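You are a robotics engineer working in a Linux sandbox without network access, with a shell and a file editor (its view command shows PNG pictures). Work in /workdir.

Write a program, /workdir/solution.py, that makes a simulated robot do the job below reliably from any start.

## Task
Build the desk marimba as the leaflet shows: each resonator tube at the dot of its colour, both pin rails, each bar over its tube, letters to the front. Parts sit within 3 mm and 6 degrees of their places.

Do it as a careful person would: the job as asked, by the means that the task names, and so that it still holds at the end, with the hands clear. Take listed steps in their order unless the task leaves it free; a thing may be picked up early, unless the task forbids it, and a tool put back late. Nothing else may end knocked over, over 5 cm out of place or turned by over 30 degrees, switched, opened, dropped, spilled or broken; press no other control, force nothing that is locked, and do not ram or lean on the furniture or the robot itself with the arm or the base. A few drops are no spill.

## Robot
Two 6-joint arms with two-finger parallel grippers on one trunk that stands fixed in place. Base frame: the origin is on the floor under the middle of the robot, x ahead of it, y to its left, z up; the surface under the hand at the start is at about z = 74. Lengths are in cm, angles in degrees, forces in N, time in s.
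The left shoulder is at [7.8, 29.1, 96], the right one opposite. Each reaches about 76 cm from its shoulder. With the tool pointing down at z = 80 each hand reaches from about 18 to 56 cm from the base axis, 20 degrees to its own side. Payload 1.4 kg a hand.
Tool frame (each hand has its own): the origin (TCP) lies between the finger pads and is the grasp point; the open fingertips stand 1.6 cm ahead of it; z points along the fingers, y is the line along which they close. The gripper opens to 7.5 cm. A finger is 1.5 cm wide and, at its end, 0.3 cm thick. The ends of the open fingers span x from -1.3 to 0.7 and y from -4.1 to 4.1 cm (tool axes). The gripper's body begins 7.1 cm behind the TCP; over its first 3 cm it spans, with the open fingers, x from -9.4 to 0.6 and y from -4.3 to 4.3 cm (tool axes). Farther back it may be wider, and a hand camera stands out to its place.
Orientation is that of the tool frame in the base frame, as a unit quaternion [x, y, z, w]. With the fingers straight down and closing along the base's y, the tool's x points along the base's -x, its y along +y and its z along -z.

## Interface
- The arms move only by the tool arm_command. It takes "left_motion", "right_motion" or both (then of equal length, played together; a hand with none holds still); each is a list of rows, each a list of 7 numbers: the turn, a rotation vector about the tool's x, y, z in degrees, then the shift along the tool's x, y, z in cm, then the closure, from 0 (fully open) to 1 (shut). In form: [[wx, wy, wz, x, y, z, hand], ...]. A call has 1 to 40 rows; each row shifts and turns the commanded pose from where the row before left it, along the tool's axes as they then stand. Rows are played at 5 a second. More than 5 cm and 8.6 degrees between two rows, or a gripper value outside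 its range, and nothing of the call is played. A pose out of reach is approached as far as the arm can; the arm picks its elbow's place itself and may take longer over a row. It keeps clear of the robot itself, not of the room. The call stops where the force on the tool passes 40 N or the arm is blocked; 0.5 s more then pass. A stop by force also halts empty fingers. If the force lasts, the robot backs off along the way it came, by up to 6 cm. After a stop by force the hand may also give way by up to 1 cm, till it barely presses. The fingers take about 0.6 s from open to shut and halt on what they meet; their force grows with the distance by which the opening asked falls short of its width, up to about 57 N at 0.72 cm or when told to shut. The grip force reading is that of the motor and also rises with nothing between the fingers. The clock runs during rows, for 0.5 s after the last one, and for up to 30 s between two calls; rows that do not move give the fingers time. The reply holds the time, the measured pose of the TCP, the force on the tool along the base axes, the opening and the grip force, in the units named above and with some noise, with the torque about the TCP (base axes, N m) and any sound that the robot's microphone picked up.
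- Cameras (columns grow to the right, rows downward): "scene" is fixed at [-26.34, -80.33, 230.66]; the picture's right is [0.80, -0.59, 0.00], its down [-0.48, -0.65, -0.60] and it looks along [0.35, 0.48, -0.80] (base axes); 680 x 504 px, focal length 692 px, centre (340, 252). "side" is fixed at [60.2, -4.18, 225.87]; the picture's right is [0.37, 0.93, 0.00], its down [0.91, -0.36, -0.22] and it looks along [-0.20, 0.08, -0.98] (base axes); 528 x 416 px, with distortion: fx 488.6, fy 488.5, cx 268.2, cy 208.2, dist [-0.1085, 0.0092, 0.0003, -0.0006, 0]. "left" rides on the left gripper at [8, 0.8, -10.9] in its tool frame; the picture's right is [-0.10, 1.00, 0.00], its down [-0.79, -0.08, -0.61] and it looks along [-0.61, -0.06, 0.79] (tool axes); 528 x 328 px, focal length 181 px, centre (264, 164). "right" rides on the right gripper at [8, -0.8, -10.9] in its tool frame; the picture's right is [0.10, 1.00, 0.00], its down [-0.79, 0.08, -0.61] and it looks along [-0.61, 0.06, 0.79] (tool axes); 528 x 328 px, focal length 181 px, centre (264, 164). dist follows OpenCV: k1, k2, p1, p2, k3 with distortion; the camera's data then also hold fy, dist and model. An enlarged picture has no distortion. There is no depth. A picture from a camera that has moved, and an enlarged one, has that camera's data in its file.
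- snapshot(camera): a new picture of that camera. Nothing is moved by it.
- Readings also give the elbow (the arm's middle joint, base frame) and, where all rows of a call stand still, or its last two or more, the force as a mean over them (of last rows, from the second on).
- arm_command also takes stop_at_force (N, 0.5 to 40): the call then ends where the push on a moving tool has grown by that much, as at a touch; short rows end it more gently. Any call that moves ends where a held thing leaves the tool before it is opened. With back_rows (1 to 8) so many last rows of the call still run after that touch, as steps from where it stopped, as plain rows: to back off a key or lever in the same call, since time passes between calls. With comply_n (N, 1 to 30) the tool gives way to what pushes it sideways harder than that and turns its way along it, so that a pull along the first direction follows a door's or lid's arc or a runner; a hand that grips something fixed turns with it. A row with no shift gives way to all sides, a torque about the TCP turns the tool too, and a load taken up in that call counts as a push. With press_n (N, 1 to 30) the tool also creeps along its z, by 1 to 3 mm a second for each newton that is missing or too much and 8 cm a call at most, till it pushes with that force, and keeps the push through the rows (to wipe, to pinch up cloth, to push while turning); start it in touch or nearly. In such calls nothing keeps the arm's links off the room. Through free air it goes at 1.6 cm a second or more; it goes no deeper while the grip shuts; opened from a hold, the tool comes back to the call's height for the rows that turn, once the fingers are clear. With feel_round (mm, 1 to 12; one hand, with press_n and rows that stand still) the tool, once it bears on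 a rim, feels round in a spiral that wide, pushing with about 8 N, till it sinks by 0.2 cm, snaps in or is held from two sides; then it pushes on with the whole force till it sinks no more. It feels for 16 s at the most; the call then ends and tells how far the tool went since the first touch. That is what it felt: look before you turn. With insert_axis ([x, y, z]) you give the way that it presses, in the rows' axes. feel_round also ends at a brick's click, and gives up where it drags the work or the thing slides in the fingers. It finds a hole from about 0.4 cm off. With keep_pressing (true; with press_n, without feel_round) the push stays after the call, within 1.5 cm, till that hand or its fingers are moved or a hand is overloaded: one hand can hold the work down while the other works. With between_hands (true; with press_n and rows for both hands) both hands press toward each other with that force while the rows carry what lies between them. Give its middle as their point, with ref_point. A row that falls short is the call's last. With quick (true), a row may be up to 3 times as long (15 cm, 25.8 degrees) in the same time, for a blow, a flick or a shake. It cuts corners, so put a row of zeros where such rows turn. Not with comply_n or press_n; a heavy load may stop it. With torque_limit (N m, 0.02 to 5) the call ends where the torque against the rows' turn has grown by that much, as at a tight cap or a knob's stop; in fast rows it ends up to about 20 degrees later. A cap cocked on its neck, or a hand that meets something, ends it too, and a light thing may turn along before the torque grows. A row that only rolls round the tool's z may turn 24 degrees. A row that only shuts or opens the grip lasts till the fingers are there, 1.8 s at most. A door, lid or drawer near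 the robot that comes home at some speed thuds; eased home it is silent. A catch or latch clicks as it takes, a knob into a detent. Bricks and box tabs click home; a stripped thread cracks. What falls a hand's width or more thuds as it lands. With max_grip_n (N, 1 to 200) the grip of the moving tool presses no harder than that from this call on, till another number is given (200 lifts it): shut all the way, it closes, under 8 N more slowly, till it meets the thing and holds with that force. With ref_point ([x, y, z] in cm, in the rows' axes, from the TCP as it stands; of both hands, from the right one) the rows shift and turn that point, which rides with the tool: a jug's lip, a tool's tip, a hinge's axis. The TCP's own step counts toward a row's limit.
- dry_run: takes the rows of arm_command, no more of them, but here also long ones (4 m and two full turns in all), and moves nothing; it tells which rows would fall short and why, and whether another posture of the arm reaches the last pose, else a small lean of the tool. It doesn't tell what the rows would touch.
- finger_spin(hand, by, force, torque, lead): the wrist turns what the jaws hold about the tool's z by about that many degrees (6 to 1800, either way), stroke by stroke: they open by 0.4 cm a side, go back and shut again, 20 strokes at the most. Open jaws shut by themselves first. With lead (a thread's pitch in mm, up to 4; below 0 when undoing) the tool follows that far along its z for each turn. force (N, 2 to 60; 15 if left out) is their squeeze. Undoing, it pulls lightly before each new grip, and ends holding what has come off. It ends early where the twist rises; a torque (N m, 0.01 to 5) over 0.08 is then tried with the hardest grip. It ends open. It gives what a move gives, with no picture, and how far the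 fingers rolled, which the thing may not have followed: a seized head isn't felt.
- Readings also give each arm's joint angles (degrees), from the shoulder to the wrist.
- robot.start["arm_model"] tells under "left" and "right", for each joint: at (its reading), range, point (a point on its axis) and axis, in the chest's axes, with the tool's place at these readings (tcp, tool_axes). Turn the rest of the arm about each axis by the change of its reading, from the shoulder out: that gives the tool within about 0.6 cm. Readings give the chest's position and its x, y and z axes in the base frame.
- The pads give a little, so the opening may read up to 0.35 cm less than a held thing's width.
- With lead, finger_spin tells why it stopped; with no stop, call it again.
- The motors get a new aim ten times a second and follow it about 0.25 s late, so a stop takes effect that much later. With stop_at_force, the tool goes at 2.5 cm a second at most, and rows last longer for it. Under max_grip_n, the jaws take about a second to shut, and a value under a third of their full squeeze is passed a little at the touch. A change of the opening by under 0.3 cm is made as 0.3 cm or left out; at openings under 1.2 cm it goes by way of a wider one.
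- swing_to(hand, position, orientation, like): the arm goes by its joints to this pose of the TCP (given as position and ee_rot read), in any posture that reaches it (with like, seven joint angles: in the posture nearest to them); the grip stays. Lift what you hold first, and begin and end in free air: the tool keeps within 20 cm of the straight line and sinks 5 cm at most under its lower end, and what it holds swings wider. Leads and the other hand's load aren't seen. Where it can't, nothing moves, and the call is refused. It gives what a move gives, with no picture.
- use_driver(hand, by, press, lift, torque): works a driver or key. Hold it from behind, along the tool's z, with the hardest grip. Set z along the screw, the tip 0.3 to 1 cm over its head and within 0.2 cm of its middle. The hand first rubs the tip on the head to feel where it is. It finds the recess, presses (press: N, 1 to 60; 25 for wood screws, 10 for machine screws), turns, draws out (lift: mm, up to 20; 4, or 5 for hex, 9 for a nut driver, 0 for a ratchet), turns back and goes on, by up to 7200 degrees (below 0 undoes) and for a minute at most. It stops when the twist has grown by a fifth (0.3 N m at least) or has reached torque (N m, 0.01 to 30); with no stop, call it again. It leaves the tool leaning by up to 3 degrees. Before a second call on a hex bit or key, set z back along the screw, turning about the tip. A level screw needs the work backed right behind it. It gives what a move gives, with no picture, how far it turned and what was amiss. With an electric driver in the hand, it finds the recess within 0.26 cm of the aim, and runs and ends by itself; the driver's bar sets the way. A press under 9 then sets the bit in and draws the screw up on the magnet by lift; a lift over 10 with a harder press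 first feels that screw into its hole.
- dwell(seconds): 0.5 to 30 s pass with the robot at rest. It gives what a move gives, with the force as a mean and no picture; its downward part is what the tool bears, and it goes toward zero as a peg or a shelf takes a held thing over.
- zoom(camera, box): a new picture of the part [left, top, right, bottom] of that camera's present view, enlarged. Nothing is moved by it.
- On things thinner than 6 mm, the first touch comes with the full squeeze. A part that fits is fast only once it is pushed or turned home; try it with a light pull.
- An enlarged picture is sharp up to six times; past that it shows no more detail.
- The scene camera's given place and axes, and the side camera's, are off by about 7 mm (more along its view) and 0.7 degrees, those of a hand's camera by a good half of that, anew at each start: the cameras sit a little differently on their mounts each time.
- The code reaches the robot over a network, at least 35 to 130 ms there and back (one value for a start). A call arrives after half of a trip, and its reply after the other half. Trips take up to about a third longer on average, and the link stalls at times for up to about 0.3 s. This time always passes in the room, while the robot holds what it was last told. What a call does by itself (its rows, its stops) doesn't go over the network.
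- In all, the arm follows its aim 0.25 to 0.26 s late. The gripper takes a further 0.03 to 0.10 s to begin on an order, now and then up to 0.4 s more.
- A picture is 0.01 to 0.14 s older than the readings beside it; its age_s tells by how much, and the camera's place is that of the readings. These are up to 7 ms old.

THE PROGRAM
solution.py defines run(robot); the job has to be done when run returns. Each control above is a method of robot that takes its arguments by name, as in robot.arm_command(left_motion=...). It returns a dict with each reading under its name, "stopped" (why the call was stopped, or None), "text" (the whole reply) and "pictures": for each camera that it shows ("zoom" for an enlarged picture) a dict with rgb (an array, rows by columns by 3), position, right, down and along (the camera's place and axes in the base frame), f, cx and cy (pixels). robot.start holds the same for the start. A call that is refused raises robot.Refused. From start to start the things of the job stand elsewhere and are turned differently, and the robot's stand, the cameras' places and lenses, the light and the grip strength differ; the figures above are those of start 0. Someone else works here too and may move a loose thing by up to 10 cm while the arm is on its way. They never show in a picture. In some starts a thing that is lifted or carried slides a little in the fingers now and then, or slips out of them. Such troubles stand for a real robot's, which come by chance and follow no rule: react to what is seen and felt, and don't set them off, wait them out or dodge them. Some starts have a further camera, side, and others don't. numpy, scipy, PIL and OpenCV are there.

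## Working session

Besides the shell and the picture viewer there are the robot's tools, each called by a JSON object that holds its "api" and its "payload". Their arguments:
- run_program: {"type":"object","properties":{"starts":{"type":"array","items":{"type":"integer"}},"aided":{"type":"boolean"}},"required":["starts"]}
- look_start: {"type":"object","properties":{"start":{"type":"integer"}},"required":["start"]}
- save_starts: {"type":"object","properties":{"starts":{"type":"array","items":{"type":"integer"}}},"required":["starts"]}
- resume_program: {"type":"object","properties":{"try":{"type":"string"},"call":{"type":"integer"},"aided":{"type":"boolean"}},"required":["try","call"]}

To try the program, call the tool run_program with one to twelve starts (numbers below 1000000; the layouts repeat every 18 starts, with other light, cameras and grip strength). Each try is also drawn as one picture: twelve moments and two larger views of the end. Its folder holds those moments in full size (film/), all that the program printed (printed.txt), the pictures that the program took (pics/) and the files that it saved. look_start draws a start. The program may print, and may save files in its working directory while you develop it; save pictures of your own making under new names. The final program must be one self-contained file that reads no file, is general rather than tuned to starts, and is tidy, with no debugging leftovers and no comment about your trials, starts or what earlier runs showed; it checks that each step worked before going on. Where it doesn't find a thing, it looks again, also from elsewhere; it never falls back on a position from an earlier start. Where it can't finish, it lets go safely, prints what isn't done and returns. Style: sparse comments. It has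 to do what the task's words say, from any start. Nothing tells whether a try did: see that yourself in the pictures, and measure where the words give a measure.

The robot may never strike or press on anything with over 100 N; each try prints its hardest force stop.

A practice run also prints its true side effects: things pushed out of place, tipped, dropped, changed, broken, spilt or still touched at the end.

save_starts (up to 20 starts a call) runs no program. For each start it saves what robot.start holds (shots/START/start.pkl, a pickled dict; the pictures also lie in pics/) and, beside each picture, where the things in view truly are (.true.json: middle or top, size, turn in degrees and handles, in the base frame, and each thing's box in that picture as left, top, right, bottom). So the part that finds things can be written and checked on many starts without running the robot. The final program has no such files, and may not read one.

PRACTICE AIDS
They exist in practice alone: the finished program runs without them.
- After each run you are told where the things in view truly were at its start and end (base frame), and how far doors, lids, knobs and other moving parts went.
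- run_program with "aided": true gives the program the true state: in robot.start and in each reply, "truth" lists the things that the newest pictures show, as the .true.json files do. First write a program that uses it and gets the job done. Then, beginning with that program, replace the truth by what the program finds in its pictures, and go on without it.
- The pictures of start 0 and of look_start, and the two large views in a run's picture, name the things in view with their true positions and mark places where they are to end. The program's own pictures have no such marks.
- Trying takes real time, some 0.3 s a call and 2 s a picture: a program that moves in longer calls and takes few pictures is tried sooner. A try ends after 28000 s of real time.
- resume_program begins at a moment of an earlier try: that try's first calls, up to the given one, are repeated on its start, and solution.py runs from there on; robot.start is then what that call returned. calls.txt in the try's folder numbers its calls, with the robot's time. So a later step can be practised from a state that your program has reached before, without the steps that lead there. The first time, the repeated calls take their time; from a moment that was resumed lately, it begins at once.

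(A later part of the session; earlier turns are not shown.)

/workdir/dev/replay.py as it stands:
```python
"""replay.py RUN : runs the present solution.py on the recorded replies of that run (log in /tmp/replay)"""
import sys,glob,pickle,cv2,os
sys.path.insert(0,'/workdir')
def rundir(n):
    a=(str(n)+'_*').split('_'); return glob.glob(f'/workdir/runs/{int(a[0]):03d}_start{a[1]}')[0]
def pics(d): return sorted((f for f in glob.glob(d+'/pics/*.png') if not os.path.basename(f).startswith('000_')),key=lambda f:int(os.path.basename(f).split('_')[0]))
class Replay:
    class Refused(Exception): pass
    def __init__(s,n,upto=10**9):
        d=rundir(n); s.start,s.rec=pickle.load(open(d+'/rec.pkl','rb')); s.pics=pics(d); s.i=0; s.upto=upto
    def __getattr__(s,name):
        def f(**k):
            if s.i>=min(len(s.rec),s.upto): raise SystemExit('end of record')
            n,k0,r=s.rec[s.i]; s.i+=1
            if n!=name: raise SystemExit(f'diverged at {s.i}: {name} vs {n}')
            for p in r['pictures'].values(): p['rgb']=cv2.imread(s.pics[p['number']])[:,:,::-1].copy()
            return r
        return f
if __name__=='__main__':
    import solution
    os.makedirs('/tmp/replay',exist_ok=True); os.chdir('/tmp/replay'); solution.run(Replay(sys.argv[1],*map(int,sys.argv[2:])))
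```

View /tmp/a.png

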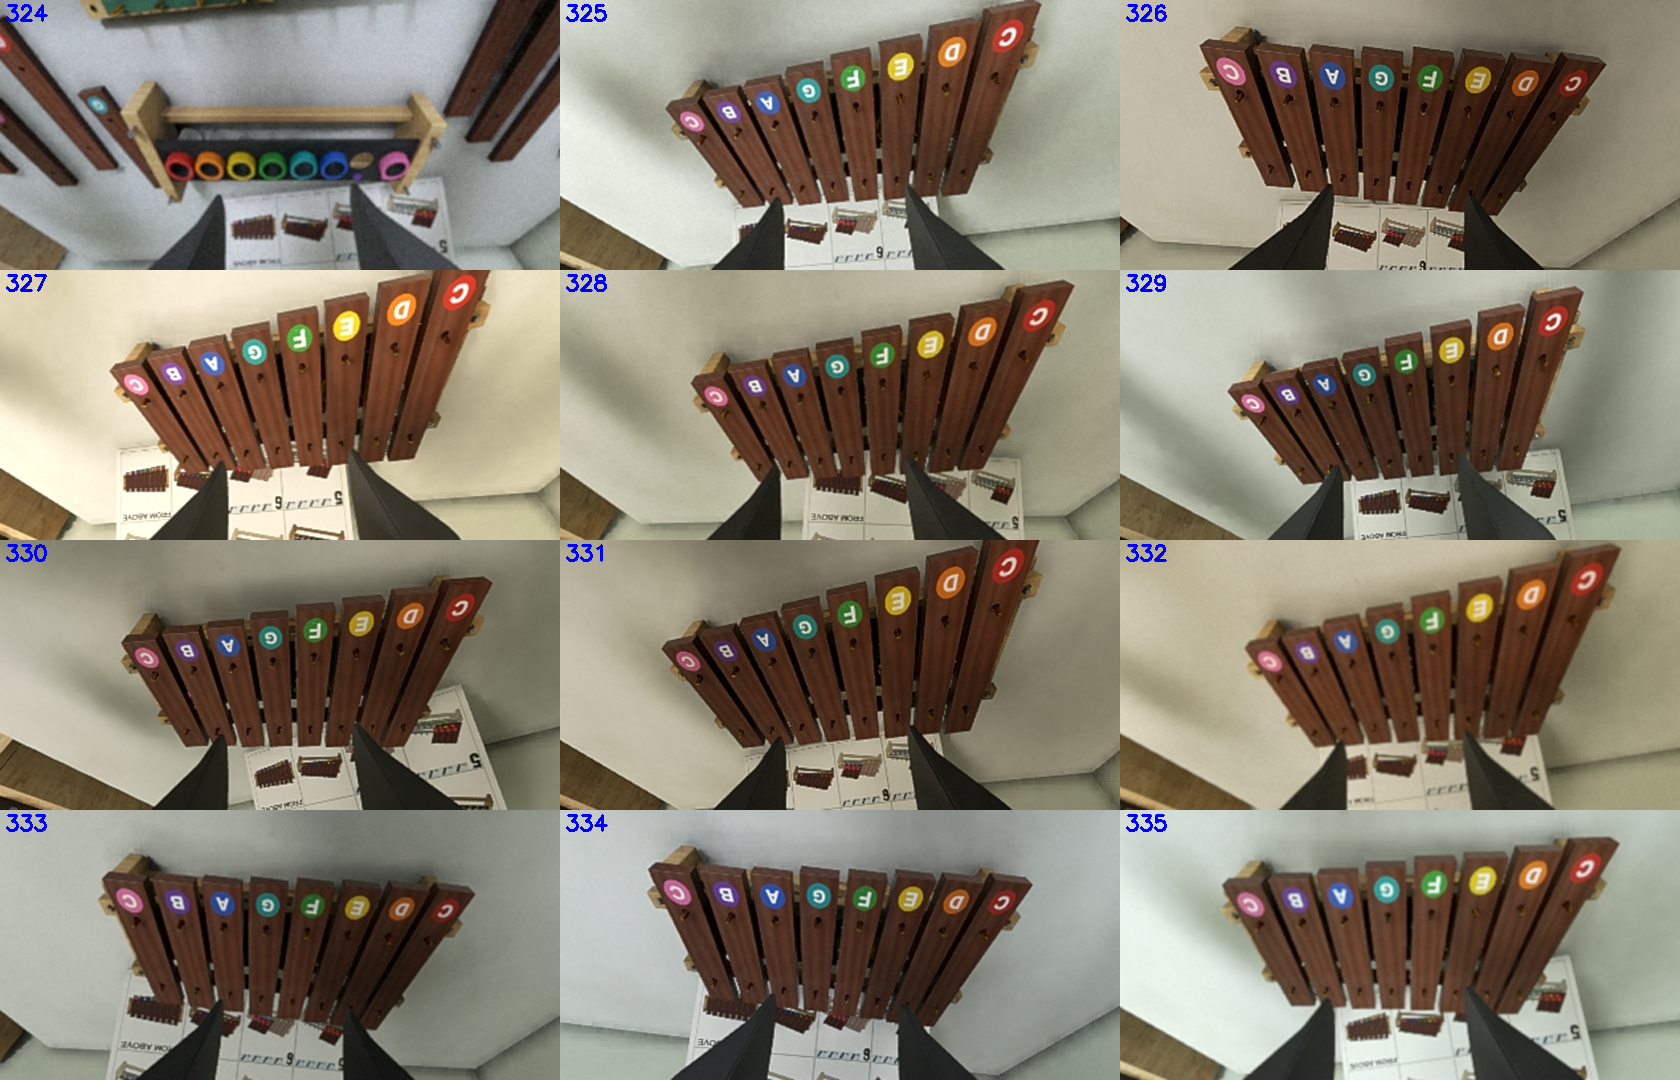

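```bash
cd /workdir && ls src && cat src/h_job.py
```

```text
a_geometry.py
b_parts.py
c_vision.py
d_kinematics.py
e_arm.py
f_desk.py
g_plan.py
h_job.py
# ---------------------------------------------------------------- the job

# Places to look from, for the left hand: x, y, z, yaw and tilt.
LOOKOUTS = [(26, 38, 98, 0, 0), (26, 12, 98, 0, 0), (41, 37, 97, 0, 8), (30, 22, 94, -80, 10),
            (24, 36, 95, 0, -12), (40, 14, 97, -20, 12), (36, 30, 96, 50, 10), (48, 30, 94, -15, 15)]
SWIVEL_GRIP = 6


def close_ups(part):
    return HALVES if isinstance(part, Rail) else [MIDDLE]


class Job:
    def __init__(self, robot):
        self.desk = Desk()
        self.arms = [Arm(robot, hand) for hand in HANDS]
        self.mishaps = (Setback, robot.Refused, np.linalg.LinAlgError)
        self.lookouts = [(arm, rigid(pointing(SIDE[arm.hand] * yaw, tilt), (x, SIDE[arm.hand] * y, z)))
                         for x, y, z, yaw, tilt in LOOKOUTS for arm in self.arms]
        self.tried, self.sought, self.source = set(), Counter(), None

    def park(self, arm):
        if norm(arm.pose[:3, 3] - arm.home[:3, 3]) > 3:
            try:
                arm.travel(arm.home, self.desk.ceiling)
            except Setback:
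                if arm.pose[2, 3] < self.desk.ceiling:
                    raise
                arm.swing_home()

    def go_over(self, arm, target):
        for other in self.arms:
            if other is not arm:
                self.park(other)
        arm.travel(target, self.desk.ceiling)

    def search(self, wanted, fallen=False, least=0):
        """Looks from one place after another until all the wanted bodies are seen; returns the others.

        Places near where a body was come first, unless it has been sought from there before.
        """
        first = wanted[0]
        order = [i for i, (arm, _) in enumerate(self.lookouts) if not arm.held]
        if first.pose is not None:
            aims = [apply(place, (-6, 0, 20)) - first.centre for _, place in self.lookouts]
            order.sort(key=lambda i: norm(aims[i][:2]) + 8 * self.sought[first, i] ** 2)
        for count, i in enumerate(order):
            if not wanted and count >= least:
                break
            arm, place = self.lookouts[i]
            self.sought[first, i] += 1
            try:
                self.go_over(arm, place)
            except Setback as setback:
                print(f"While looking round: {setback}")
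                self.park(arm)
            if arm.opening < FULL_GAP:
                arm.open_to(FULL_GAP)
            seen = self.desk.observe(arm, arm.look(WHOLE, *HALVES), wanted, fallen)
            wanted = [body for body in wanted if body not in seen]
        return wanted

    def survey(self):
        desk = self.desk
        for arm in self.arms:
            arm.calibrate()
        if desk.frame in self.search([desk.frame, *desk.parts], least=6):
            raise Setback("the frame was not found")
        corners = np.vstack([apply(body.pose, body.shell) for body in desk.known()])
        desk.area = cv2.convexHull(corners[:, :2].astype(np.float32))[:, 0]
        sideways = corners[:, 1]
        middles = desk.frame.pose[1, 3], sideways.mean(), (sideways.min() + sideways.max()) / 2
        desk.wall = np.median(middles) + DESK_WIDTH / 2
        log_map(self)  #dbg

    def sees(self, arm, body, crop=WHOLE):
        """Looks for the body from where the hand is, and once more in more detail if need be."""
        looks = [crop], [WHOLE, MIDDLE, FINGERTIPS]
        return any(body in self.desk.observe(arm, arm.look(*crops), [body]) for crops in looks)

    def opening_for(self, part, tool):
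        """The widest opening that leaves the fingers as much room outside as inside."""
        for extra in (2.4, 1.8, 1.3, 0.9, 0.6):
            if self.desk.room(apply(tool, gripper(part.width + extra)), part).min() > 0.4 * extra:
                return min(part.width + extra, FULL_GAP)
        return part.width + 0.35

    def vantage(self, arm, part, tool, height):
        """A pose over the tool pose or, if the robot's base plate hides the part from there, farther out."""
        over = arm.over(tool, height)
        poses = np.array([shifted(over, (out, 0, 0)) for out in np.arange(0, 14, 0.1)])
        first = np.argmax(np.minimum(sight_room(poses, tool[:3, 3] - 3 * UP), 0.8))
        pose = poses[first]
        while first and self.desk.room(apply(pose, arm.outside), part).min() < min(0.03 * first, 0.7):
            pose = raised(pose, 0.3)
        return arm.within_reach(pose, 0) if first else over

    def pick(self, arm, route, grasp):
        """Takes the part; returns False if it lies so differently that the grasp must be chosen anew."""
        part, planned = route.part, route.part.pose @ grasp
        self.go_over(arm, self.vantage(arm, part, planned, 8))
        for crop, height in ((WHOLE, 4.0), (WHOLE, 1.7), *3 * [(MIDDLE, 1.7)]):
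            if not self.sees(arm, part, crop):
                raise Setback(f"the {part.name} is not where it was")
            poses = part.pose @ part.lie.spins
            part.pose = poses[np.argmax((poses @ grasp)[:, :3, 1] @ planned[:3, 1])]
            target = part.pose @ grasp
            change = inverse(planned) @ target
            off = (self.vantage(arm, part, target, 1.7) - arm.pose)[:3, 3]
            log("  pick", height, "off", off, turn_of(inverse(arm.pose) @ target), "change", change[:3, 3], turn_of(change))  #dbg
            if (norm(change[:3, 3]) > 3.5 or norm(turn_of(change)) > 12
                    or not np.isfinite(route.strain(arm, target, 1.5))):
                return False
            above = (arm.pose - target)[2, 3]
            heights = np.linspace(above, height, 2 + int(above / 4))
            if norm(off * (1, 1, 0.4)) < 0.35:
                break
            arm.opening = max(self.opening_for(part, target), part.width + 0.8)
            way = [self.vantage(arm, part, target, h) for h in heights]
            arm.follow(way, 2)
            if (arm.pose - way[-1])[2, 3] > 1.5:
                raise Setback(f"something is in the way to the {part.name}")
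        if norm((target - arm.pose)[:2, 3]) > 0.4:
            arm.follow([arm.over(target, h) for h in heights], 1.2)
        if norm((arm.over(target, 1.7) - arm.pose)[:3, 3]) > 1.2:
            raise Setback(f"the hand did not get over the {part.name}")
        free = arm.force
        arm.follow([arm.over(target, 1.4), target], 1)
        if abs(arm.pose[2, 3] - target[2, 3]) > 0.1 and norm(arm.force - free) < 7:
            arm.follow([target], 1)
        log("  at", (target - arm.pose)[:3, 3], arm.force)  #dbg
        if norm((target - arm.pose)[:3, 3]) > 0.7:
            raise Setback(f"the fingers did not get round the {part.name}")
        arm.shut()
        log("  gap", arm.gap, arm.force)  #dbg
        if not -0.9 < arm.gap - part.width < 0.6:
            raise Setback(f"the fingers missed the {part.name}")
        arm.held, arm.grip, self.source = part, inverse(arm.pose) @ part.pose, part.pose
        arm.grip[1, 3] = inverse(grasp)[1, 3]
        self.lift(arm)
        return True

    def lift(self, arm):
        """Draws the held part out from under the robot's plate if need be, lifts it and sees how it is held."""
        part, start = arm.held, arm.pose
        top = arm.over(start, 3)
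        arm.follow([raised(top, -2.8), top] if top[0, 3] > start[0, 3] + 0.2 else [top], 1.5)
        if sight_room(arm.pose, arm.pose[:3, 3] - 3 * UP) < 0.8:
            arm.travel(arm.pose, self.desk.ceiling)
        for search in (0.6, 1.2):
            if self.check_grip(arm, arm.look(*close_ups(part)), (6, 3, 2, 0.15, 0.4, 0.4), search):
                return
        raise Setback(f"the {part.name} is not held as it should be")

    def check_grip(self, arm, views, loose, search):
        part = arm.held
        found = self.desk.refit(views, part, arm.pose @ arm.grip, loose, search)
        d = inverse(arm.pose @ arm.grip) @ found.pose  #dbg
        log("   grip %.2f/%d" % (found.quality, found.count), turn_of(d), d[:3, 3])  #dbg
        seen = found.quality > 0.5 or isinstance(part, Tube) and found.score > 0
        if seen:
            part.pose, arm.grip = found.pose, inverse(arm.pose) @ found.pose
        return seen

    def release(self, arm):
        part = arm.held
        arm.open_to(self.opening_for(part, arm.pose))
        arm.follow([raised(arm.pose, 2), arm.over(arm.pose, 5)], 1.5)

    def put_down(self, arm, rest, tip=0):
        """Sets the held part on the table, tipped at first by so much; returns whether it is seen there."""
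        def way():
            return rest @ (lowering(part, tip, inverse(arm.grip)) if tip else [inverse(arm.grip)])

        part = arm.held
        self.go_over(arm, way()[0])
        for height in (2.0, 0.0):
            views = arm.look(WHOLE)
            self.desk.observe(arm, views)
            if rest is not self.source and self.desk.room(apply(rest, part.shell), part).min() <= 0:
                raise Setback(f"there is no room to put the {part.name} down")
            guard = {} if self.check_grip(arm, views, (6, 2, 2, 0.1, 0.5, 0.5), 0.8) else {"stop_at_force": 15}
            first, *onward = way()
            down = [arm.over(first, h) for h in np.linspace((arm.pose - first)[2, 3], height, 3)]
            if onward and not height:
                arm.shut(SWIVEL_GRIP)
                down += onward
            arm.follow(down, 0.8 + height, **guard)
        log("  put", show(part.pose), arm.force)  #dbg
        self.release(arm)
        part.pose = rest
        return part in self.desk.observe(arm, arm.look(WHOLE), [part])

    def offsets(self, arm, seat, swivelled):
        """Looks; returns how far each foot of the held part is from its seat, in the frame's axes."""
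        desk, part = self.desk, arm.held
        views = arm.look(*close_ups(part))
        loose = (12, 0.5, 0.5, 0.04, 1, 0.4) if swivelled else (2, 0.5, 0.5, 0.04, 0.2, 0.2)
        if not (self.check_grip(arm, views, loose, 0.4) or self.check_grip(arm, views, (12, 2, 2, 0.1, 1, 1), 1.4)):
            raise Setback(f"the {part.name} has shifted in the fingers")
        found = desk.refit(views, desk.frame, desk.frame.pose, (1, 1, 1, 0.3, 0.3, 0.3), 0.5)
        if found.quality < GOOD:
            found = desk.track(views, desk.frame) or desk.detect(views, desk.frame) or found
        if found.quality < 0.55:
            raise Setback("the frame is out of sight")
        desk.move(desk.frame, found.pose)
        off = apply(inverse(found.pose) @ part.pose, part.feet) - apply(seat, part.feet)  #dbg
        log("  offsets %.2f/%d" % (found.quality, found.count), *(off - part.entry * UP), turn_of(inverse(seat) @ inverse(found.pose) @ part.pose), arm.force)  #dbg
        return off  #dbg
        return apply(inverse(found.pose) @ part.pose, part.feet) - apply(seat, part.feet)

    def insert(self, arm, goal):
        """Lowers the held part into its seat by sight; where it meets something, it lifts and aims anew."""
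        desk, part = self.desk, arm.held
        seat = inverse(desk.frame.pose) @ goal
        self.go_over(arm, raised(goal, part.entry + 3) @ inverse(arm.grip))
        if not self.sees(arm, desk.frame):
            raise Setback("the frame is not where it was")

        nudges = [np.zeros(2), np.zeros(2), *ring(0, 0, 0, 1.3 * part.play, 4)[[0, 2, 1, 3], :2]]
        aim, height, waits, blocked, free = part.entry + 1.3, np.inf, 0, False, arm.force[2]
        for _ in range(50):
            target = desk.frame.pose @ shifted(seat, (*nudges[0], aim)) @ inverse(arm.grip)
            if arm.margin(target) < -2:
                raise Setback(f"the place of the {part.name} is out of reach")
            if blocked and desk.room(apply(raised(target, -aim), [CAMERA_BLOCK]), part)[0] < 2.6:
                raise Setback(f"the {part.name} has turned too far in the fingers")
            if aim > part.entry:
                arm.settle(target, apply(arm.grip, part.feet), 0.8 * part.play if aim < part.entry + 0.5 else 0.5)
            else:
                arm.follow([target], 0.7)
            grip, off = arm.grip, self.offsets(arm, seat, blocked)
            last, height, push = height, off[:, 2].max(), arm.force[2] - free
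            lagging = height > aim + 0.45 and (push > 4 or height > last - 0.3)
            blocked = aim < part.entry and (push > 9 or lagging or norm(turn_of(inverse(grip) @ arm.grip)) > 3.5)
            if height < (min(1.6, part.entry - 0.8) if blocked else 0.35):
                return self.release(arm)
            if blocked:
                log("  BLOCKED")  #dbg
                arm.follow([arm.within_reach(raised(arm.pose, 1.0 + height - aim), -2)], 1.2)
                aim, waits = height + 0.35 if height < part.entry - 1 else part.entry + 0.3, 0
                if len(nudges) == 1:
                    break
                nudges.pop(0)
            elif aim > part.entry and waits < 4 and (height > part.entry + 0.7
                                                     or norm(off[:, :2] - nudges[0]).max() > part.play):
                aim, waits = part.entry + 0.3, waits + 1
            else:
                aim = max(0.1, height - (1.0 if height > part.entry - 0.6 else 1.6))
        raise Setback(f"the {part.name} does not go in")

    def inspect(self, arm, parts, *crops):
        """Sees which of the parts sit in their places."""
        views = arm.look(*crops)
        found = self.desk.track(views, self.desk.frame) or self.desk.detect(views, self.desk.frame)
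        if found:
            self.desk.move(self.desk.frame, found.pose)
            for part in parts:
                sits = self.desk.sits(views, part)
                part.seated = part.seated if sits is None else sits
            self.desk.move(self.desk.frame, grounded(found.pose, found.spread))

    def review(self, parts):
        """Inspects the parts from in front of the whole frame, and those that seem amiss from close by."""
        def look_at(spot, some, back, height, *crops):
            arm = self.arms[int(spot[1] < 0)]
            yaw = wrap(2 * heading(self.desk.frame.pose[:3, 1])) / 2
            self.go_over(arm, rigid(pointing(yaw, 16), apply(planar(*spot, TABLE, yaw), (-back, 0, height))))
            arm.open_to(FULL_GAP)
            self.inspect(arm, some, WHOLE, *crops)

        look_at(self.desk.frame.pose[:2, 3], parts, 7, 25, *HALVES)
        for part in parts:
            if not part.seated:
                look_at((self.desk.frame.pose @ part.seat)[:2, 3], [part], -2, 17, *close_ups(part))

    def withdraw(self, arm):
        """Ends a failed step with the hand empty and clear."""
        for attempt in range(4):
            try:
                if arm.held and attempt < 3:
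                    arm.travel(arm.pose, self.desk.ceiling)
                    route = Route(self.desk, self.arms, arm.held, arm.held.lie)
                    stop = None if attempt else route.best_stop(arm)[0]
                    self.put_down(arm, self.source if stop is None else stop)
                elif arm.opening == 0:
                    arm.open_to(arm.gap + 0.8)
                return arm.travel(arm.pose, self.desk.ceiling)
            except self.mishaps as mishap:
                print(f"While letting go: {mishap}")

    def fit_part(self, part):
        used, setbacks, lost = [], 0, part.pose is None or part in self.tried
        self.tried.add(part)
        for _ in range(16):
            arm = None
            try:
                if lost and part.pose is not None and self.desk.near_seat(part):
                    self.review([part])
                if part.seated or setbacks > 4 or lost and self.search([part], fallen=True):
                    return
                route, arm, part.pose, grasp = plan(self.desk, self.arms, part, used)
                used.append((arm, part.pose @ grasp))
                lost = False
                if not self.pick(arm, route, grasp):
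                    continue
                goal = route.goal(arm)
                if goal.final and not part.lie.then:
                    self.insert(arm, goal.pose)
                    self.inspect(arm, [part], *close_ups(part))
                    lost = not part.seated
                else:
                    lost = not self.put_down(arm, goal.pose, goal.tip) or goal.final
            except self.mishaps as mishap:
                print(f"{part.name}: {mishap}")
                if arm:
                    self.withdraw(arm)
                elif lost:
                    return
                setbacks, lost = setbacks + 1, True

    def steps(self):
        """The leaflet's steps. Of the rails, which are alike, the farther one goes first and to the farther place."""
        desk = self.desk
        yield desk.tubes
        rails = sorted(desk.rails, key=lambda rail: -(desk.frame.pose @ rail.seat)[0, 3])
        poses = sorted((rail.pose for rail in rails), key=lambda pose: 0 if pose is None else -pose[0, 3])
        rails[0].pose, rails[1].pose = poses
        for rail in rails:
            if rail.pose is not None:
                rail.find_lie()
        yield rails
        yield desk.bars

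    def build(self):
        self.survey()
        for step in self.steps():
            if step[0].name.split()[1] not in KINDS: continue  #dbg
            for _ in range(3):
                for part in step:
                    if not part.seated:
                        log("=====", part.name)  #dbg
                        self.fit_part(part)
                        log("=====", part.name, "seated" if part.seated else "FAILED")  #dbg
                self.review([part for part in step if part.seated])
                if all(part.seated for part in step):
                    break
                if GO_ON: break  #dbg
            else:
                raise Setback("a step of the leaflet could not be finished")

    def finish(self):
        for arm in sorted(self.arms, key=lambda arm: not arm.held):
            try:
                if arm.opening == 0:
                    self.withdraw(arm)
                self.park(arm)
            except Exception as error:
                print(f"The {arm.hand} hand is not parked: {error}")


def run(robot):
    job = Job(robot)
    try:
        job.build()
    except Exception as error:
        print(f"Stopped: {error}")
        log(traceback.format_exc())  #dbg
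    job.finish()
    undone = [part.name for part in job.desk.parts if not part.seated]
    print("Not in place: " + ", ".join(undone) if undone else "The marimba is built.")
```

```bash
cd /workdir && ls runs | tail -15 && cat src/e_arm.py
```

```text
039_start321
039_start322
039_start323
040_start324
040_start325
040_start326
040_start327
040_start328
040_start329
040_start330
040_start331
040_start332
040_start333
040_start334
040_start335
# ---------------------------------------------------------------- driving an arm

# Parts of a hand camera's field: left, top, right, bottom.
WHOLE, MIDDLE, FINGERTIPS = (0, 0, 1, 1), (0.17, 0, 0.83, 0.66), (0.32, 0.28, 0.68, 0.64)
HALVES = (0, 0, 0.6, 0.6), (0.4, 0, 1, 0.6)


class Setback(Exception):
    """A step did not work out."""


class Arm:
    """One arm and its camera. Poses are true ones: the readings' tilt and height errors are learnt."""

    def __init__(self, robot, hand):
        self.robot, self.hand = robot, hand
        self.note(robot.start)
        picture = robot.start["pictures"].get(hand) or self.picture(WHOLE)
        self.size = picture["rgb"].shape[1::-1]
        axes = Rotation.from_matrix(np.transpose([picture[k] for k in ("right", "down", "along")]))
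        self.mount = inverse(self.reading) @ rigid(axes.as_matrix(), picture["position"])
        self.white = np.percentile(picture["rgb"], 85, axis=(0, 1))
        self.home = rigid(pointing(0), (26, 38 * SIDE[hand], 98))
        self.opening, self.held, self.grip = FULL_GAP, None, None
        self.postures, self.errors, self.weights = np.zeros((0, 6)), np.zeros((0, 3)), np.zeros((0, 3))

    def note(self, reply):
        rot = Rotation.from_quat(reply[f"{self.hand}_ee_rot"]).as_matrix()
        self.reading = rigid(rot, reply[f"{self.hand}_position"])
        self.gap = reply[f"{self.hand}_finger_gap"]
        self.force = np.array(reply[f"{self.hand}_ft_force"])

    def kinship(self, postures):
        return 1 + np.exp(-0.5 * (norm(postures[..., None, :] - self.postures) / 70) ** 2)

    def corrected(self, poses, sign=1):
        """True poses for readings or, with sign -1, the readings that give true poses."""
        q = joint_angles(self.hand, poses)
        error = sign * self.kinship(q) @ self.weights
        tilt = Rotation.from_rotvec(q[..., :1] * UP, degrees=True).apply(error * (1, 1, 0))
        poses = poses.copy()
        poses[..., :3, :3] = Rotation.from_rotvec(tilt, degrees=True).as_matrix() @ poses[..., :3, :3]
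        poses[..., 2, 3] += error[..., 2]
        return poses

    def learn(self, change):
        """Takes in that the hand is truly tilted about x and y, and higher, by so much more."""
        q = joint_angles(self.hand, self.reading)
        error = self.kinship(q) @ self.weights + turn(0, 0, -q[0]) @ change
        apart = norm(self.postures - q) > 8
        self.postures, self.errors = np.vstack([self.postures[apart], q]), np.vstack([self.errors[apart], error])
        noise = np.diag(np.r_[np.full(apart.sum(), 0.02), 1e-5])
        self.weights = np.linalg.solve(self.kinship(self.postures) + noise, self.errors)

    @property
    def pose(self):
        return self.corrected(self.reading)

    def margin(self, poses):
        """Both the true joints and their readings have to stay in range."""
        return np.minimum(reach_margin(self.hand, poses), reach_margin(self.hand, self.corrected(poses, -1)))

    def within_reach(self, pose, margin=2):
        """The pose, moved toward or away from the arm's base as little as is needed to reach it."""
        out = unit((apply(pose, WRIST) - ARM_BASE[self.hand]) * (1, 1, 0))
        shifts = np.arange(-25, 25, 0.25)
        poses = np.array([shifted(pose, s * out) for s in shifts])
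        return poses[np.argmax(np.minimum(self.margin(poses), margin) - 0.01 * np.abs(shifts))]

    def play(self, steps, rest=1, **options):
        closure = max(1 - self.opening / FULL_GAP, 0)
        steps = np.diff(np.cumsum([np.zeros(6), *steps, *np.zeros((rest, 6))], 0).round(2), axis=0)
        rows = [[*step, float(closure)] for step in steps.round(2).tolist()]
        for first in range(0, len(rows), 40):
            reply = self.robot.arm_command(**{f"{self.hand}_motion": rows[first:first + 40]}, **options)
            self.note(reply)
            if self.held:
                self.held.pose = self.pose @ self.grip
                if self.gap < 0.6 * self.held.width:
                    part, self.held = self.held, None
                    raise Setback(f"the {part.name} slipped out")
            if reply["stopped"] and "stop_at_force" in options:
                return
            if reply["stopped"]:
                raise Setback(f"the {self.hand} arm was stopped: {reply['stopped']}")

    def follow(self, poses, pace=3.2, **options):
        steps, last = [], self.reading
        for pose in poses:
            start, aim = last, self.corrected(pose, -1)
            whole = inverse(start) @ aim
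            count = 1 + int(max(norm(whole[:3, 3]), norm(turn_of(whole)) / 2.5) / pace)
            for i in range(count):
                reached = blend(start, aim, (i + 1) / count)
                step, last = inverse(last) @ reached, reached
                steps.append([*turn_of(step), *step[:3, 3]])
        self.play(steps, **options)

    def settle(self, target, points, within, rounds=3):
        """Comes down to the target, always the same way so that friction acts alike, till the points are there."""
        start = run_up(self.hand, target)
        for _ in range(rounds):
            self.follow([start, start, target], 0.7)
            off = apply(self.pose, points) - apply(target, points)
            if norm(off * (1, 1, 0.4)).max() < within:
                break

    @property
    def outside(self):
        """Points on the hand and on what it holds, in the tool frame."""
        points = gripper(max(self.gap, self.opening))
        return np.vstack([points, apply(self.grip, self.held.shell)]) if self.held else points

    def over(self, pose, height, room=None):
        """A pose so much higher, within reach and, the higher the more, clear of the robot's base plate."""
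        room = min(0.45 * height, 2.2) if room is None else room
        points = apply(raised(pose, height), self.outside)
        out = next((x for x in np.arange(0, 8, 0.25) if plate_room(points + (x, 0, 0)).min() >= room), 8)
        return self.within_reach(shifted(pose, (out, 0, height)), min(2 * room - 2, 2))

    def travel(self, target, level):
        """Goes up until all is above the level, then across, to as near over the target as the arm gets."""
        def lack(pose):
            return max(0, level - apply(pose, self.outside)[:, 2].min())

        up = lack(self.pose)
        rise = [self.over(self.pose, height) for height in (*np.arange(3, up, 3), up)]
        end = self.over(target, lack(target), 2.2)
        across = [self.within_reach(raised(pose, lack(pose))) for pose in crossing(self.hand, rise[-1], end)]
        self.follow(rise[:-1] + across)
        log("travel", self.hand, show(end), "off", self.pose[:3, 3] - end[:3, 3], joint_angles(self.hand, self.reading).round())  #dbg
        if norm(self.pose[:3, 3] - end[:3, 3]) > 1:
            self.follow([end])
        if norm(self.pose[:3, 3] - end[:3, 3]) > 4:
            raise Setback(f"the {self.hand} arm fell short")

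    def swing_home(self):
        aim = self.corrected(self.home, -1)
        self.note(self.robot.swing_to(hand=self.hand, position=aim[:3, 3].tolist(),
                                      orientation=Rotation.from_matrix(aim[:3, :3]).as_quat().tolist()))

    def open_to(self, gap):
        self.opening, self.held = min(gap, FULL_GAP), None
        self.play([], rest=3)

    def shut(self, force=40):
        self.opening = 0.0
        self.play([], rest=6, max_grip_n=force)

    def picture(self, crop):
        if crop == WHOLE:
            return self.robot.snapshot(camera=self.hand)["pictures"][self.hand]
        corners = [round(share * side) for share, side in zip(crop, 2 * self.size)]
        return self.robot.zoom(camera=self.hand, box=corners)["pictures"]["zoom"]

    def look(self, *crops):
        """Views of the given parts of the camera's field."""
        tool = self.pose
        pad = grid((-0.15, 0.15), (-0.1, 0.1), (0.2,))
        hidden = [(finger(side, self.gap)[:, None] + pad).reshape(-1, 3) for side in (-1, 1)]
        hidden = [apply(tool, points) for points in hidden + [grid((-9.4, 1.5), (-4.8, 4.8), (-6.5, -12))]]
        return [View(self.picture(crop), tool @ self.mount, self.white, hidden) for crop in crops]

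    def calibrate(self):
        """Finds the camera's white from the table and its place on the hand from the fingertips."""
        whites, brightest = [], 0
        for tilt, inward in ((30, 15), (-12, 15), (15, 7), (0, 0)):
            place = self.home[:3, 3] + (tilt / 4, -SIDE[self.hand] * inward, 0)
            self.travel(rigid(pointing(0, tilt), place), TABLE + 18)
            view = self.look(WHOLE)[0]
            pixels = view.project(grid(np.arange(26, 52.0), SIDE[self.hand] * np.arange(10, 44.0), [TABLE]))
            colours = view.rgb[view.cells(pixels[view.sees(pixels)])] * self.white
            whites.append(np.median(colours[colours.sum(1) >= np.percentile(colours.sum(1), 60)], 0))
            close = self.picture(FINGERTIPS)
            brightest = np.maximum(brightest, cv2.GaussianBlur(close["rgb"], (0, 0), 1))
        self.white = np.median(whites, 0)
        view = View({**close, "rgb": brightest}, self.mount, self.white)
        cv2.imwrite(f"tips_{self.hand}.png", brightest[..., ::-1])  #dbg
        light = view.rgb.max(2)
        _, labels = cv2.connectedComponents((light < np.percentile(light, (8, 60)) @ (0.6, 0.4)).astype(np.uint8))
        lhs, rhs = np.zeros((3, 3)), np.zeros(3)
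        for side, roots in zip((-1, 1), np.array_split(labels[-1], 2)):
            cells = np.argwhere(labels == np.bincount(roots[roots > 0], minlength=1).argmax())
            top = cells[cells[:, 0] < cells[:, 0].min() + 7]
            ray = unit(view.rays(np.array([[top[:, 1].mean() + 0.5, top[:, 0].min()]]))[0])
            across = np.eye(3) - np.outer(ray, ray)
            lhs, rhs = lhs + across, rhs + across @ (0.5, side * (self.gap / 2 + 0.12), 1.5)
        place = np.linalg.lstsq(lhs, rhs, rcond=None)[0]
        log("mount", self.hand, self.gap, place - self.mount[:3, 3], self.white)  #dbg
        if norm(place - self.mount[:3, 3]) < 2.6:
            self.mount[:3, 3] = place
```

```bash
cd /workdir && cat dev/shots.py dev/poses.py dev/ends.py dev/build.py dev/ed.py; d=$(ls -d runs/*040*335* 2>/dev/null); echo $d; ls $d | head -20; cat $d/printed.txt
```

```text
"""shots.py RUN_START from to [kind] [cols]: pictures of a run by call -> /tmp/a.png"""
import sys,cv2,numpy as np; sys.path.insert(0,'/workdir/dev')
from replay import pics,rundir
d=rundir(sys.argv[1]); P=pics(d); C=[l.split() for l in open(d+'/calls.txt')]
C=[c for c in C if c[3] in('snapshot','zoom')]; kind=(sys.argv[4:] or ['snapshot'])[0]; cols=int((sys.argv[5:] or [5])[0]); w=1600//cols
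ims=[]
for p,c in zip(P,C):
    if kind in c[3] and int(sys.argv[2])<=int(c[0])<=int(sys.argv[3]):
        im=cv2.resize(cv2.imread(p),(w,w*328//528),interpolation=cv2.INTER_AREA); cv2.putText(im,c[0]+' '+p.split('_')[-1][0],(3,14),0,.5,(255,0,0),2); ims.append(im)
ims=ims[:cols*(cols+1)]
while len(ims)%cols: ims.append(ims[0]*0)
cv2.imwrite('/tmp/a.png',np.vstack([np.hstack(ims[i:i+cols]) for i in range(0,len(ims),cols)]))
import sys,json,numpy as np; sys.path[:0]=['/tmp','/workdir/dev']
from replay import pics,rundir
import devsol as S
d=rundir(sys.argv[1]); P=iter(pics(d)); C=[l.split() for l in open(d+'/calls.txt')]
def cam(p):
    j=json.load(open(p[:-4]+'.json')); return S.rigid(S.Rotation.from_matrix(np.transpose([j[k] for k in('right','down','along')])).as_matrix(),j['position'])
M={h:S.rigid(S.Rotation.from_matrix(np.transpose([[-.1*s,1,0],[-.79,-.08*s,-.61],[-.61,-.06*s,.79]])).as_matrix(),(8,.8*s,-10.9)) for h,s in S.SIDE.items()}
t=0
for c in C:
    on=int(sys.argv[2])<=int(c[0])<=int(sys.argv[3])
    if c[3] in('snapshot','zoom'):
        p=next(P); k=p.split('_')[-1][:-4]
        if k!='zoom': h=k
        if on: T=cam(p)@S.inverse(M[h]); print(c[0],c[3][0],h,S.show(T),S.joint_angles(h,T).round())
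    elif on: print('%s:%.1fs'%(c[0],float(c[1])-t),end=' ')
    t=float(c[1])
import sys, glob, cv2, numpy as np, os
run = sys.argv[1]; tiles = []
for d in sorted(glob.glob(f"runs/{run}_start*")):
    pics = sorted(p for p in glob.glob(d + "/pics/*.png"))
    pics.sort(key=lambda p: int(os.path.basename(p).split("_")[0]))
    whole = [p for p in pics if "zoom" not in p][-1]
    im = cv2.imread(whole)
    h, w = im.shape[:2]
    im = cv2.resize(im[:int(h * 0.62), int(w * 0.1):int(w * 0.9)], (560, 270), interpolation=cv2.INTER_CUBIC)
    cv2.putText(im, d.split("start")[1], (5, 20), 0, 0.7, (255, 0, 0), 2)
    tiles.append(im)
while len(tiles) % 3: tiles.append(0 * tiles[0])
cv2.imwrite("/tmp/a.png", np.vstack([np.hstack(tiles[i:i + 3]) for i in range(0, len(tiles), 3)]))
import glob,sys,re
src=''.join(open(f).read().rstrip('\n')+'\n\n\n' for f in sorted(glob.glob('/workdir/src/*.py'))).rstrip('\n')+'\n'
if 'final' in sys.argv:
    src=''.join(l for l in src.splitlines(True) if not l.rstrip().endswith('#dbg'))
else:
    src+=open('/workdir/dev/debug.py').read()+'KINDS=%r\n'%([a for a in sys.argv[1:] if not a.endswith('.py')] or ['tube','rail','bar'],)
    for a in sys.argv[1:]:
        if a.endswith('.py'): src+=open(a).read()
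open('/workdir/solution.py','w').write(src); compile(src,'s','exec'); print(src.count('\n'),'lines')
def sub(f,*pairs):
    import glob
    f=glob.glob('/workdir/src/'+f+'_*.py')[0] if len(f)==1 else f
    s=open(f).read()
    for a,b in zip(pairs[::2],pairs[1::2]):
        if isinstance(a,tuple):
            i=s.index(a[0]); j=s.index(a[1],i) if a[1] else len(s); s=s[:i]+(b[:-len(a[1])] if a[1] and b.endswith(a[1]) else b)+s[j:]
        else:
            assert a in s,a; s=s.replace(a,b)
    open(f,'w').write(s)
runs/040_start335
calls.txt
film
film.png
pics
printed.txt
solution.py
red tube: the red tube slipped out
purple tube: the place of the purple tube is out of reach
green bar: the green bar slipped out
purple bar: the left arm was stopped: stopped in row 1 (left hand): the force on the tool passed its limit at 40 N (the readings are from after the stop); the commanded pose is now the measured one
The marimba is built.
```

```bash
cd /workdir && wc -l runs/040_start335/calls.txt && tail -150 runs/040_start335/calls.txt | head -110 | cut -c1-100 | paste - - - | column -t | cut -c1-220
```

```text
721 runs/040_start335/calls.txtbash: column: command not found
```

```bash
cd /workdir && python3 dev/poses.py 040_start335 630 690 2>&1 | cut -c1-200; sed -n 1,20p dev/replay.py
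```

```text
Traceback (most recent call last):
  File "/workdir/dev/poses.py", line 4, in <module>
    d=rundir(sys.argv[1]); P=iter(pics(d)); C=[l.split() for l in open(d+'/calls.txt')]
  File "/workdir/dev/replay.py", line 5, in rundir
    a=(str(n)+'_*').split('_'); return glob.glob(f'/workdir/runs/{int(a[0]):03d}_start{a[1]}')[0]
                                       ~~~~~~~~~~~~~~~~~~~~~~~~~~~~~~~~~~~~~~~~~~~~~~~~~~~~~~~^^^
IndexError: list index out of range
"""replay.py RUN : runs the present solution.py on the recorded replies of that run (log in /tmp/replay)"""
import sys,glob,pickle,cv2,os
sys.path.insert(0,'/workdir')
def rundir(n):
    a=(str(n)+'_*').split('_'); return glob.glob(f'/workdir/runs/{int(a[0]):03d}_start{a[1]}')[0]
def pics(d): return sorted((f for f in glob.glob(d+'/pics/*.png') if not os.path.basename(f).startswith('000_')),key=lambda f:int(os.path.basename(f).split('_')[0]))
class Replay:
    class Refused(Exception): pass
    def __init__(s,n,upto=10**9):
        d=rundir(n); s.start,s.rec=pickle.load(open(d+'/rec.pkl','rb')); s.pics=pics(d); s.i=0; s.upto=upto
    def __getattr__(s,name):
        def f(**k):
            if s.i>=min(len(s.rec),s.upto): raise SystemExit('end of record')
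            n,k0,r=s.rec[s.i]; s.i+=1
            if n!=name: raise SystemExit(f'diverged at {s.i}: {name} vs {n}')
            for p in r['pictures'].values(): p['rgb']=cv2.imread(s.pics[p['number']])[:,:,::-1].copy()
            return r
        return f
if __name__=='__main__':
    import solution
```

```bash
cd /workdir && python3 dev/poses.py 040_335 630 690 2>&1 | cut -c1-200
```

```text
630 s left (42.2 47.4 79.5 y-21 t25 r-0) [ 29.  32. 109.  24. -19.  47.]
631:1.4s 632 z left (42.0 47.0 76.8 y-21 t25 r0) [ 28.  35. 111.  18. -18.  47.]
633:1.5s 634:2.5s 635:1.1s 636 z left (41.7 47.2 77.7 y-21 t24 r1) [ 28.  33. 112.  19. -17.  47.]
637:5.4s 638 s left (38.7 -5.5 91.5 y-18 t24 r3) [-50.  39.  67.  54.  15. -29.]
639:12.3s 640 z left (43.6 -4.2 89.6 y-17 t24 r5) [-45.  47.  58.  56.  15. -24.]
641:2.3s 642 z left (43.4 -4.1 88.2 y-18 t24 r5) [-45.  47.  62.  52.  15. -24.]
643:1.7s 644 z left (43.4 -4.2 87.2 y-17 t24 r4) [-45.  47.  63.  50.  14. -24.]
645:1.9s 646 z left (43.3 -4.2 85.5 y-18 t24 r4) [-45.  48.  66.  47.  14. -24.]
647:1.7s 648:1.9s 649 z left (43.5 -4.5 90.1 y-18 t24 r4) [-45.  47.  57.  56.  14. -24.]
650:3.7s 651 s left (35.3 24.0 89.0 y-4 t31 r3) [-15.  -7. 135.  23.   8.  -8.]
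652:4.2s 653 s left (37.8 25.3 79.5 y-5 t30 r3) [-11.  12. 141.  -3.   5.  -3.]
654:2.3s 655 z left (37.5 25.2 76.7 y-6 t31 r3) [-11.  18. 144. -13.   6.  -3.]
656:1.5s 657:0.8s 658:1.4s 659:2.0s 660:2.9s 661:1.4s 662 s left (36.0 30.0 95.8 y50 t6 r3) [  2.  11.  97.  70.   7. -47.]
663 z left (36.0 30.0 95.8 y50 t6 r3) [  2.  11.  97.  70.   7. -47.]
664 z left (36.0 30.0 95.8 y50 t6 r3) [  2.  11.  97.  70.   7. -47.]
665:8.2s 666 s left (36.0 25.8 89.0 y-5 t22 r3) [-10.   0. 126.  32.   5.  -4.]
667:3.1s 668 s left (37.7 25.0 79.3 y-6 t24 r3) [-11.  16. 134.   6.   5.  -4.]
669:2.3s 670 z left (37.6 25.3 76.8 y-6 t24 r3) [-10.  20. 137.  -1.   5.  -3.]
671:1.4s 672:2.2s 673:1.4s 674 z left (37.5 25.3 77.8 y-6 t24 r3) [-11.  18. 136.   2.   5.  -3.]
675:4.1s 676 s left (36.1 -8.4 91.1 y-19 t24 r4) [-55.  42.  63.  57.  17. -33.]
677:5.1s 678:2.2s 679 z left (40.1 -7.8 89.4 y-18 t24 r4) [-51.  48.  56.  58.  16. -30.]
680:2.7s 681:2.2s 682 z left (39.9 -7.6 88.2 y-18 t24 r4) [-51.  47.  61.  53.  16. -29.]
683:1.7s 684 z left (40.0 -7.6 87.2 y-18 t24 r4) [-51.  48.  62.  52.  16. -29.]
685:1.9s 686 z left (40.0 -7.5 85.6 y-17 t24 r4) [-51.  48.  65.  48.  16. -30.]
687:1.9s 688:1.7s 689 z left (40.2 -7.7 90.0 y-17 t24 r3) [-51.  47.  56.  57.  16. -30.]
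690:5.2s 
```

```bash
cd /workdir && python3 dev/shots.py 040_335 650 675 o 3
```

```text
(no output)
```

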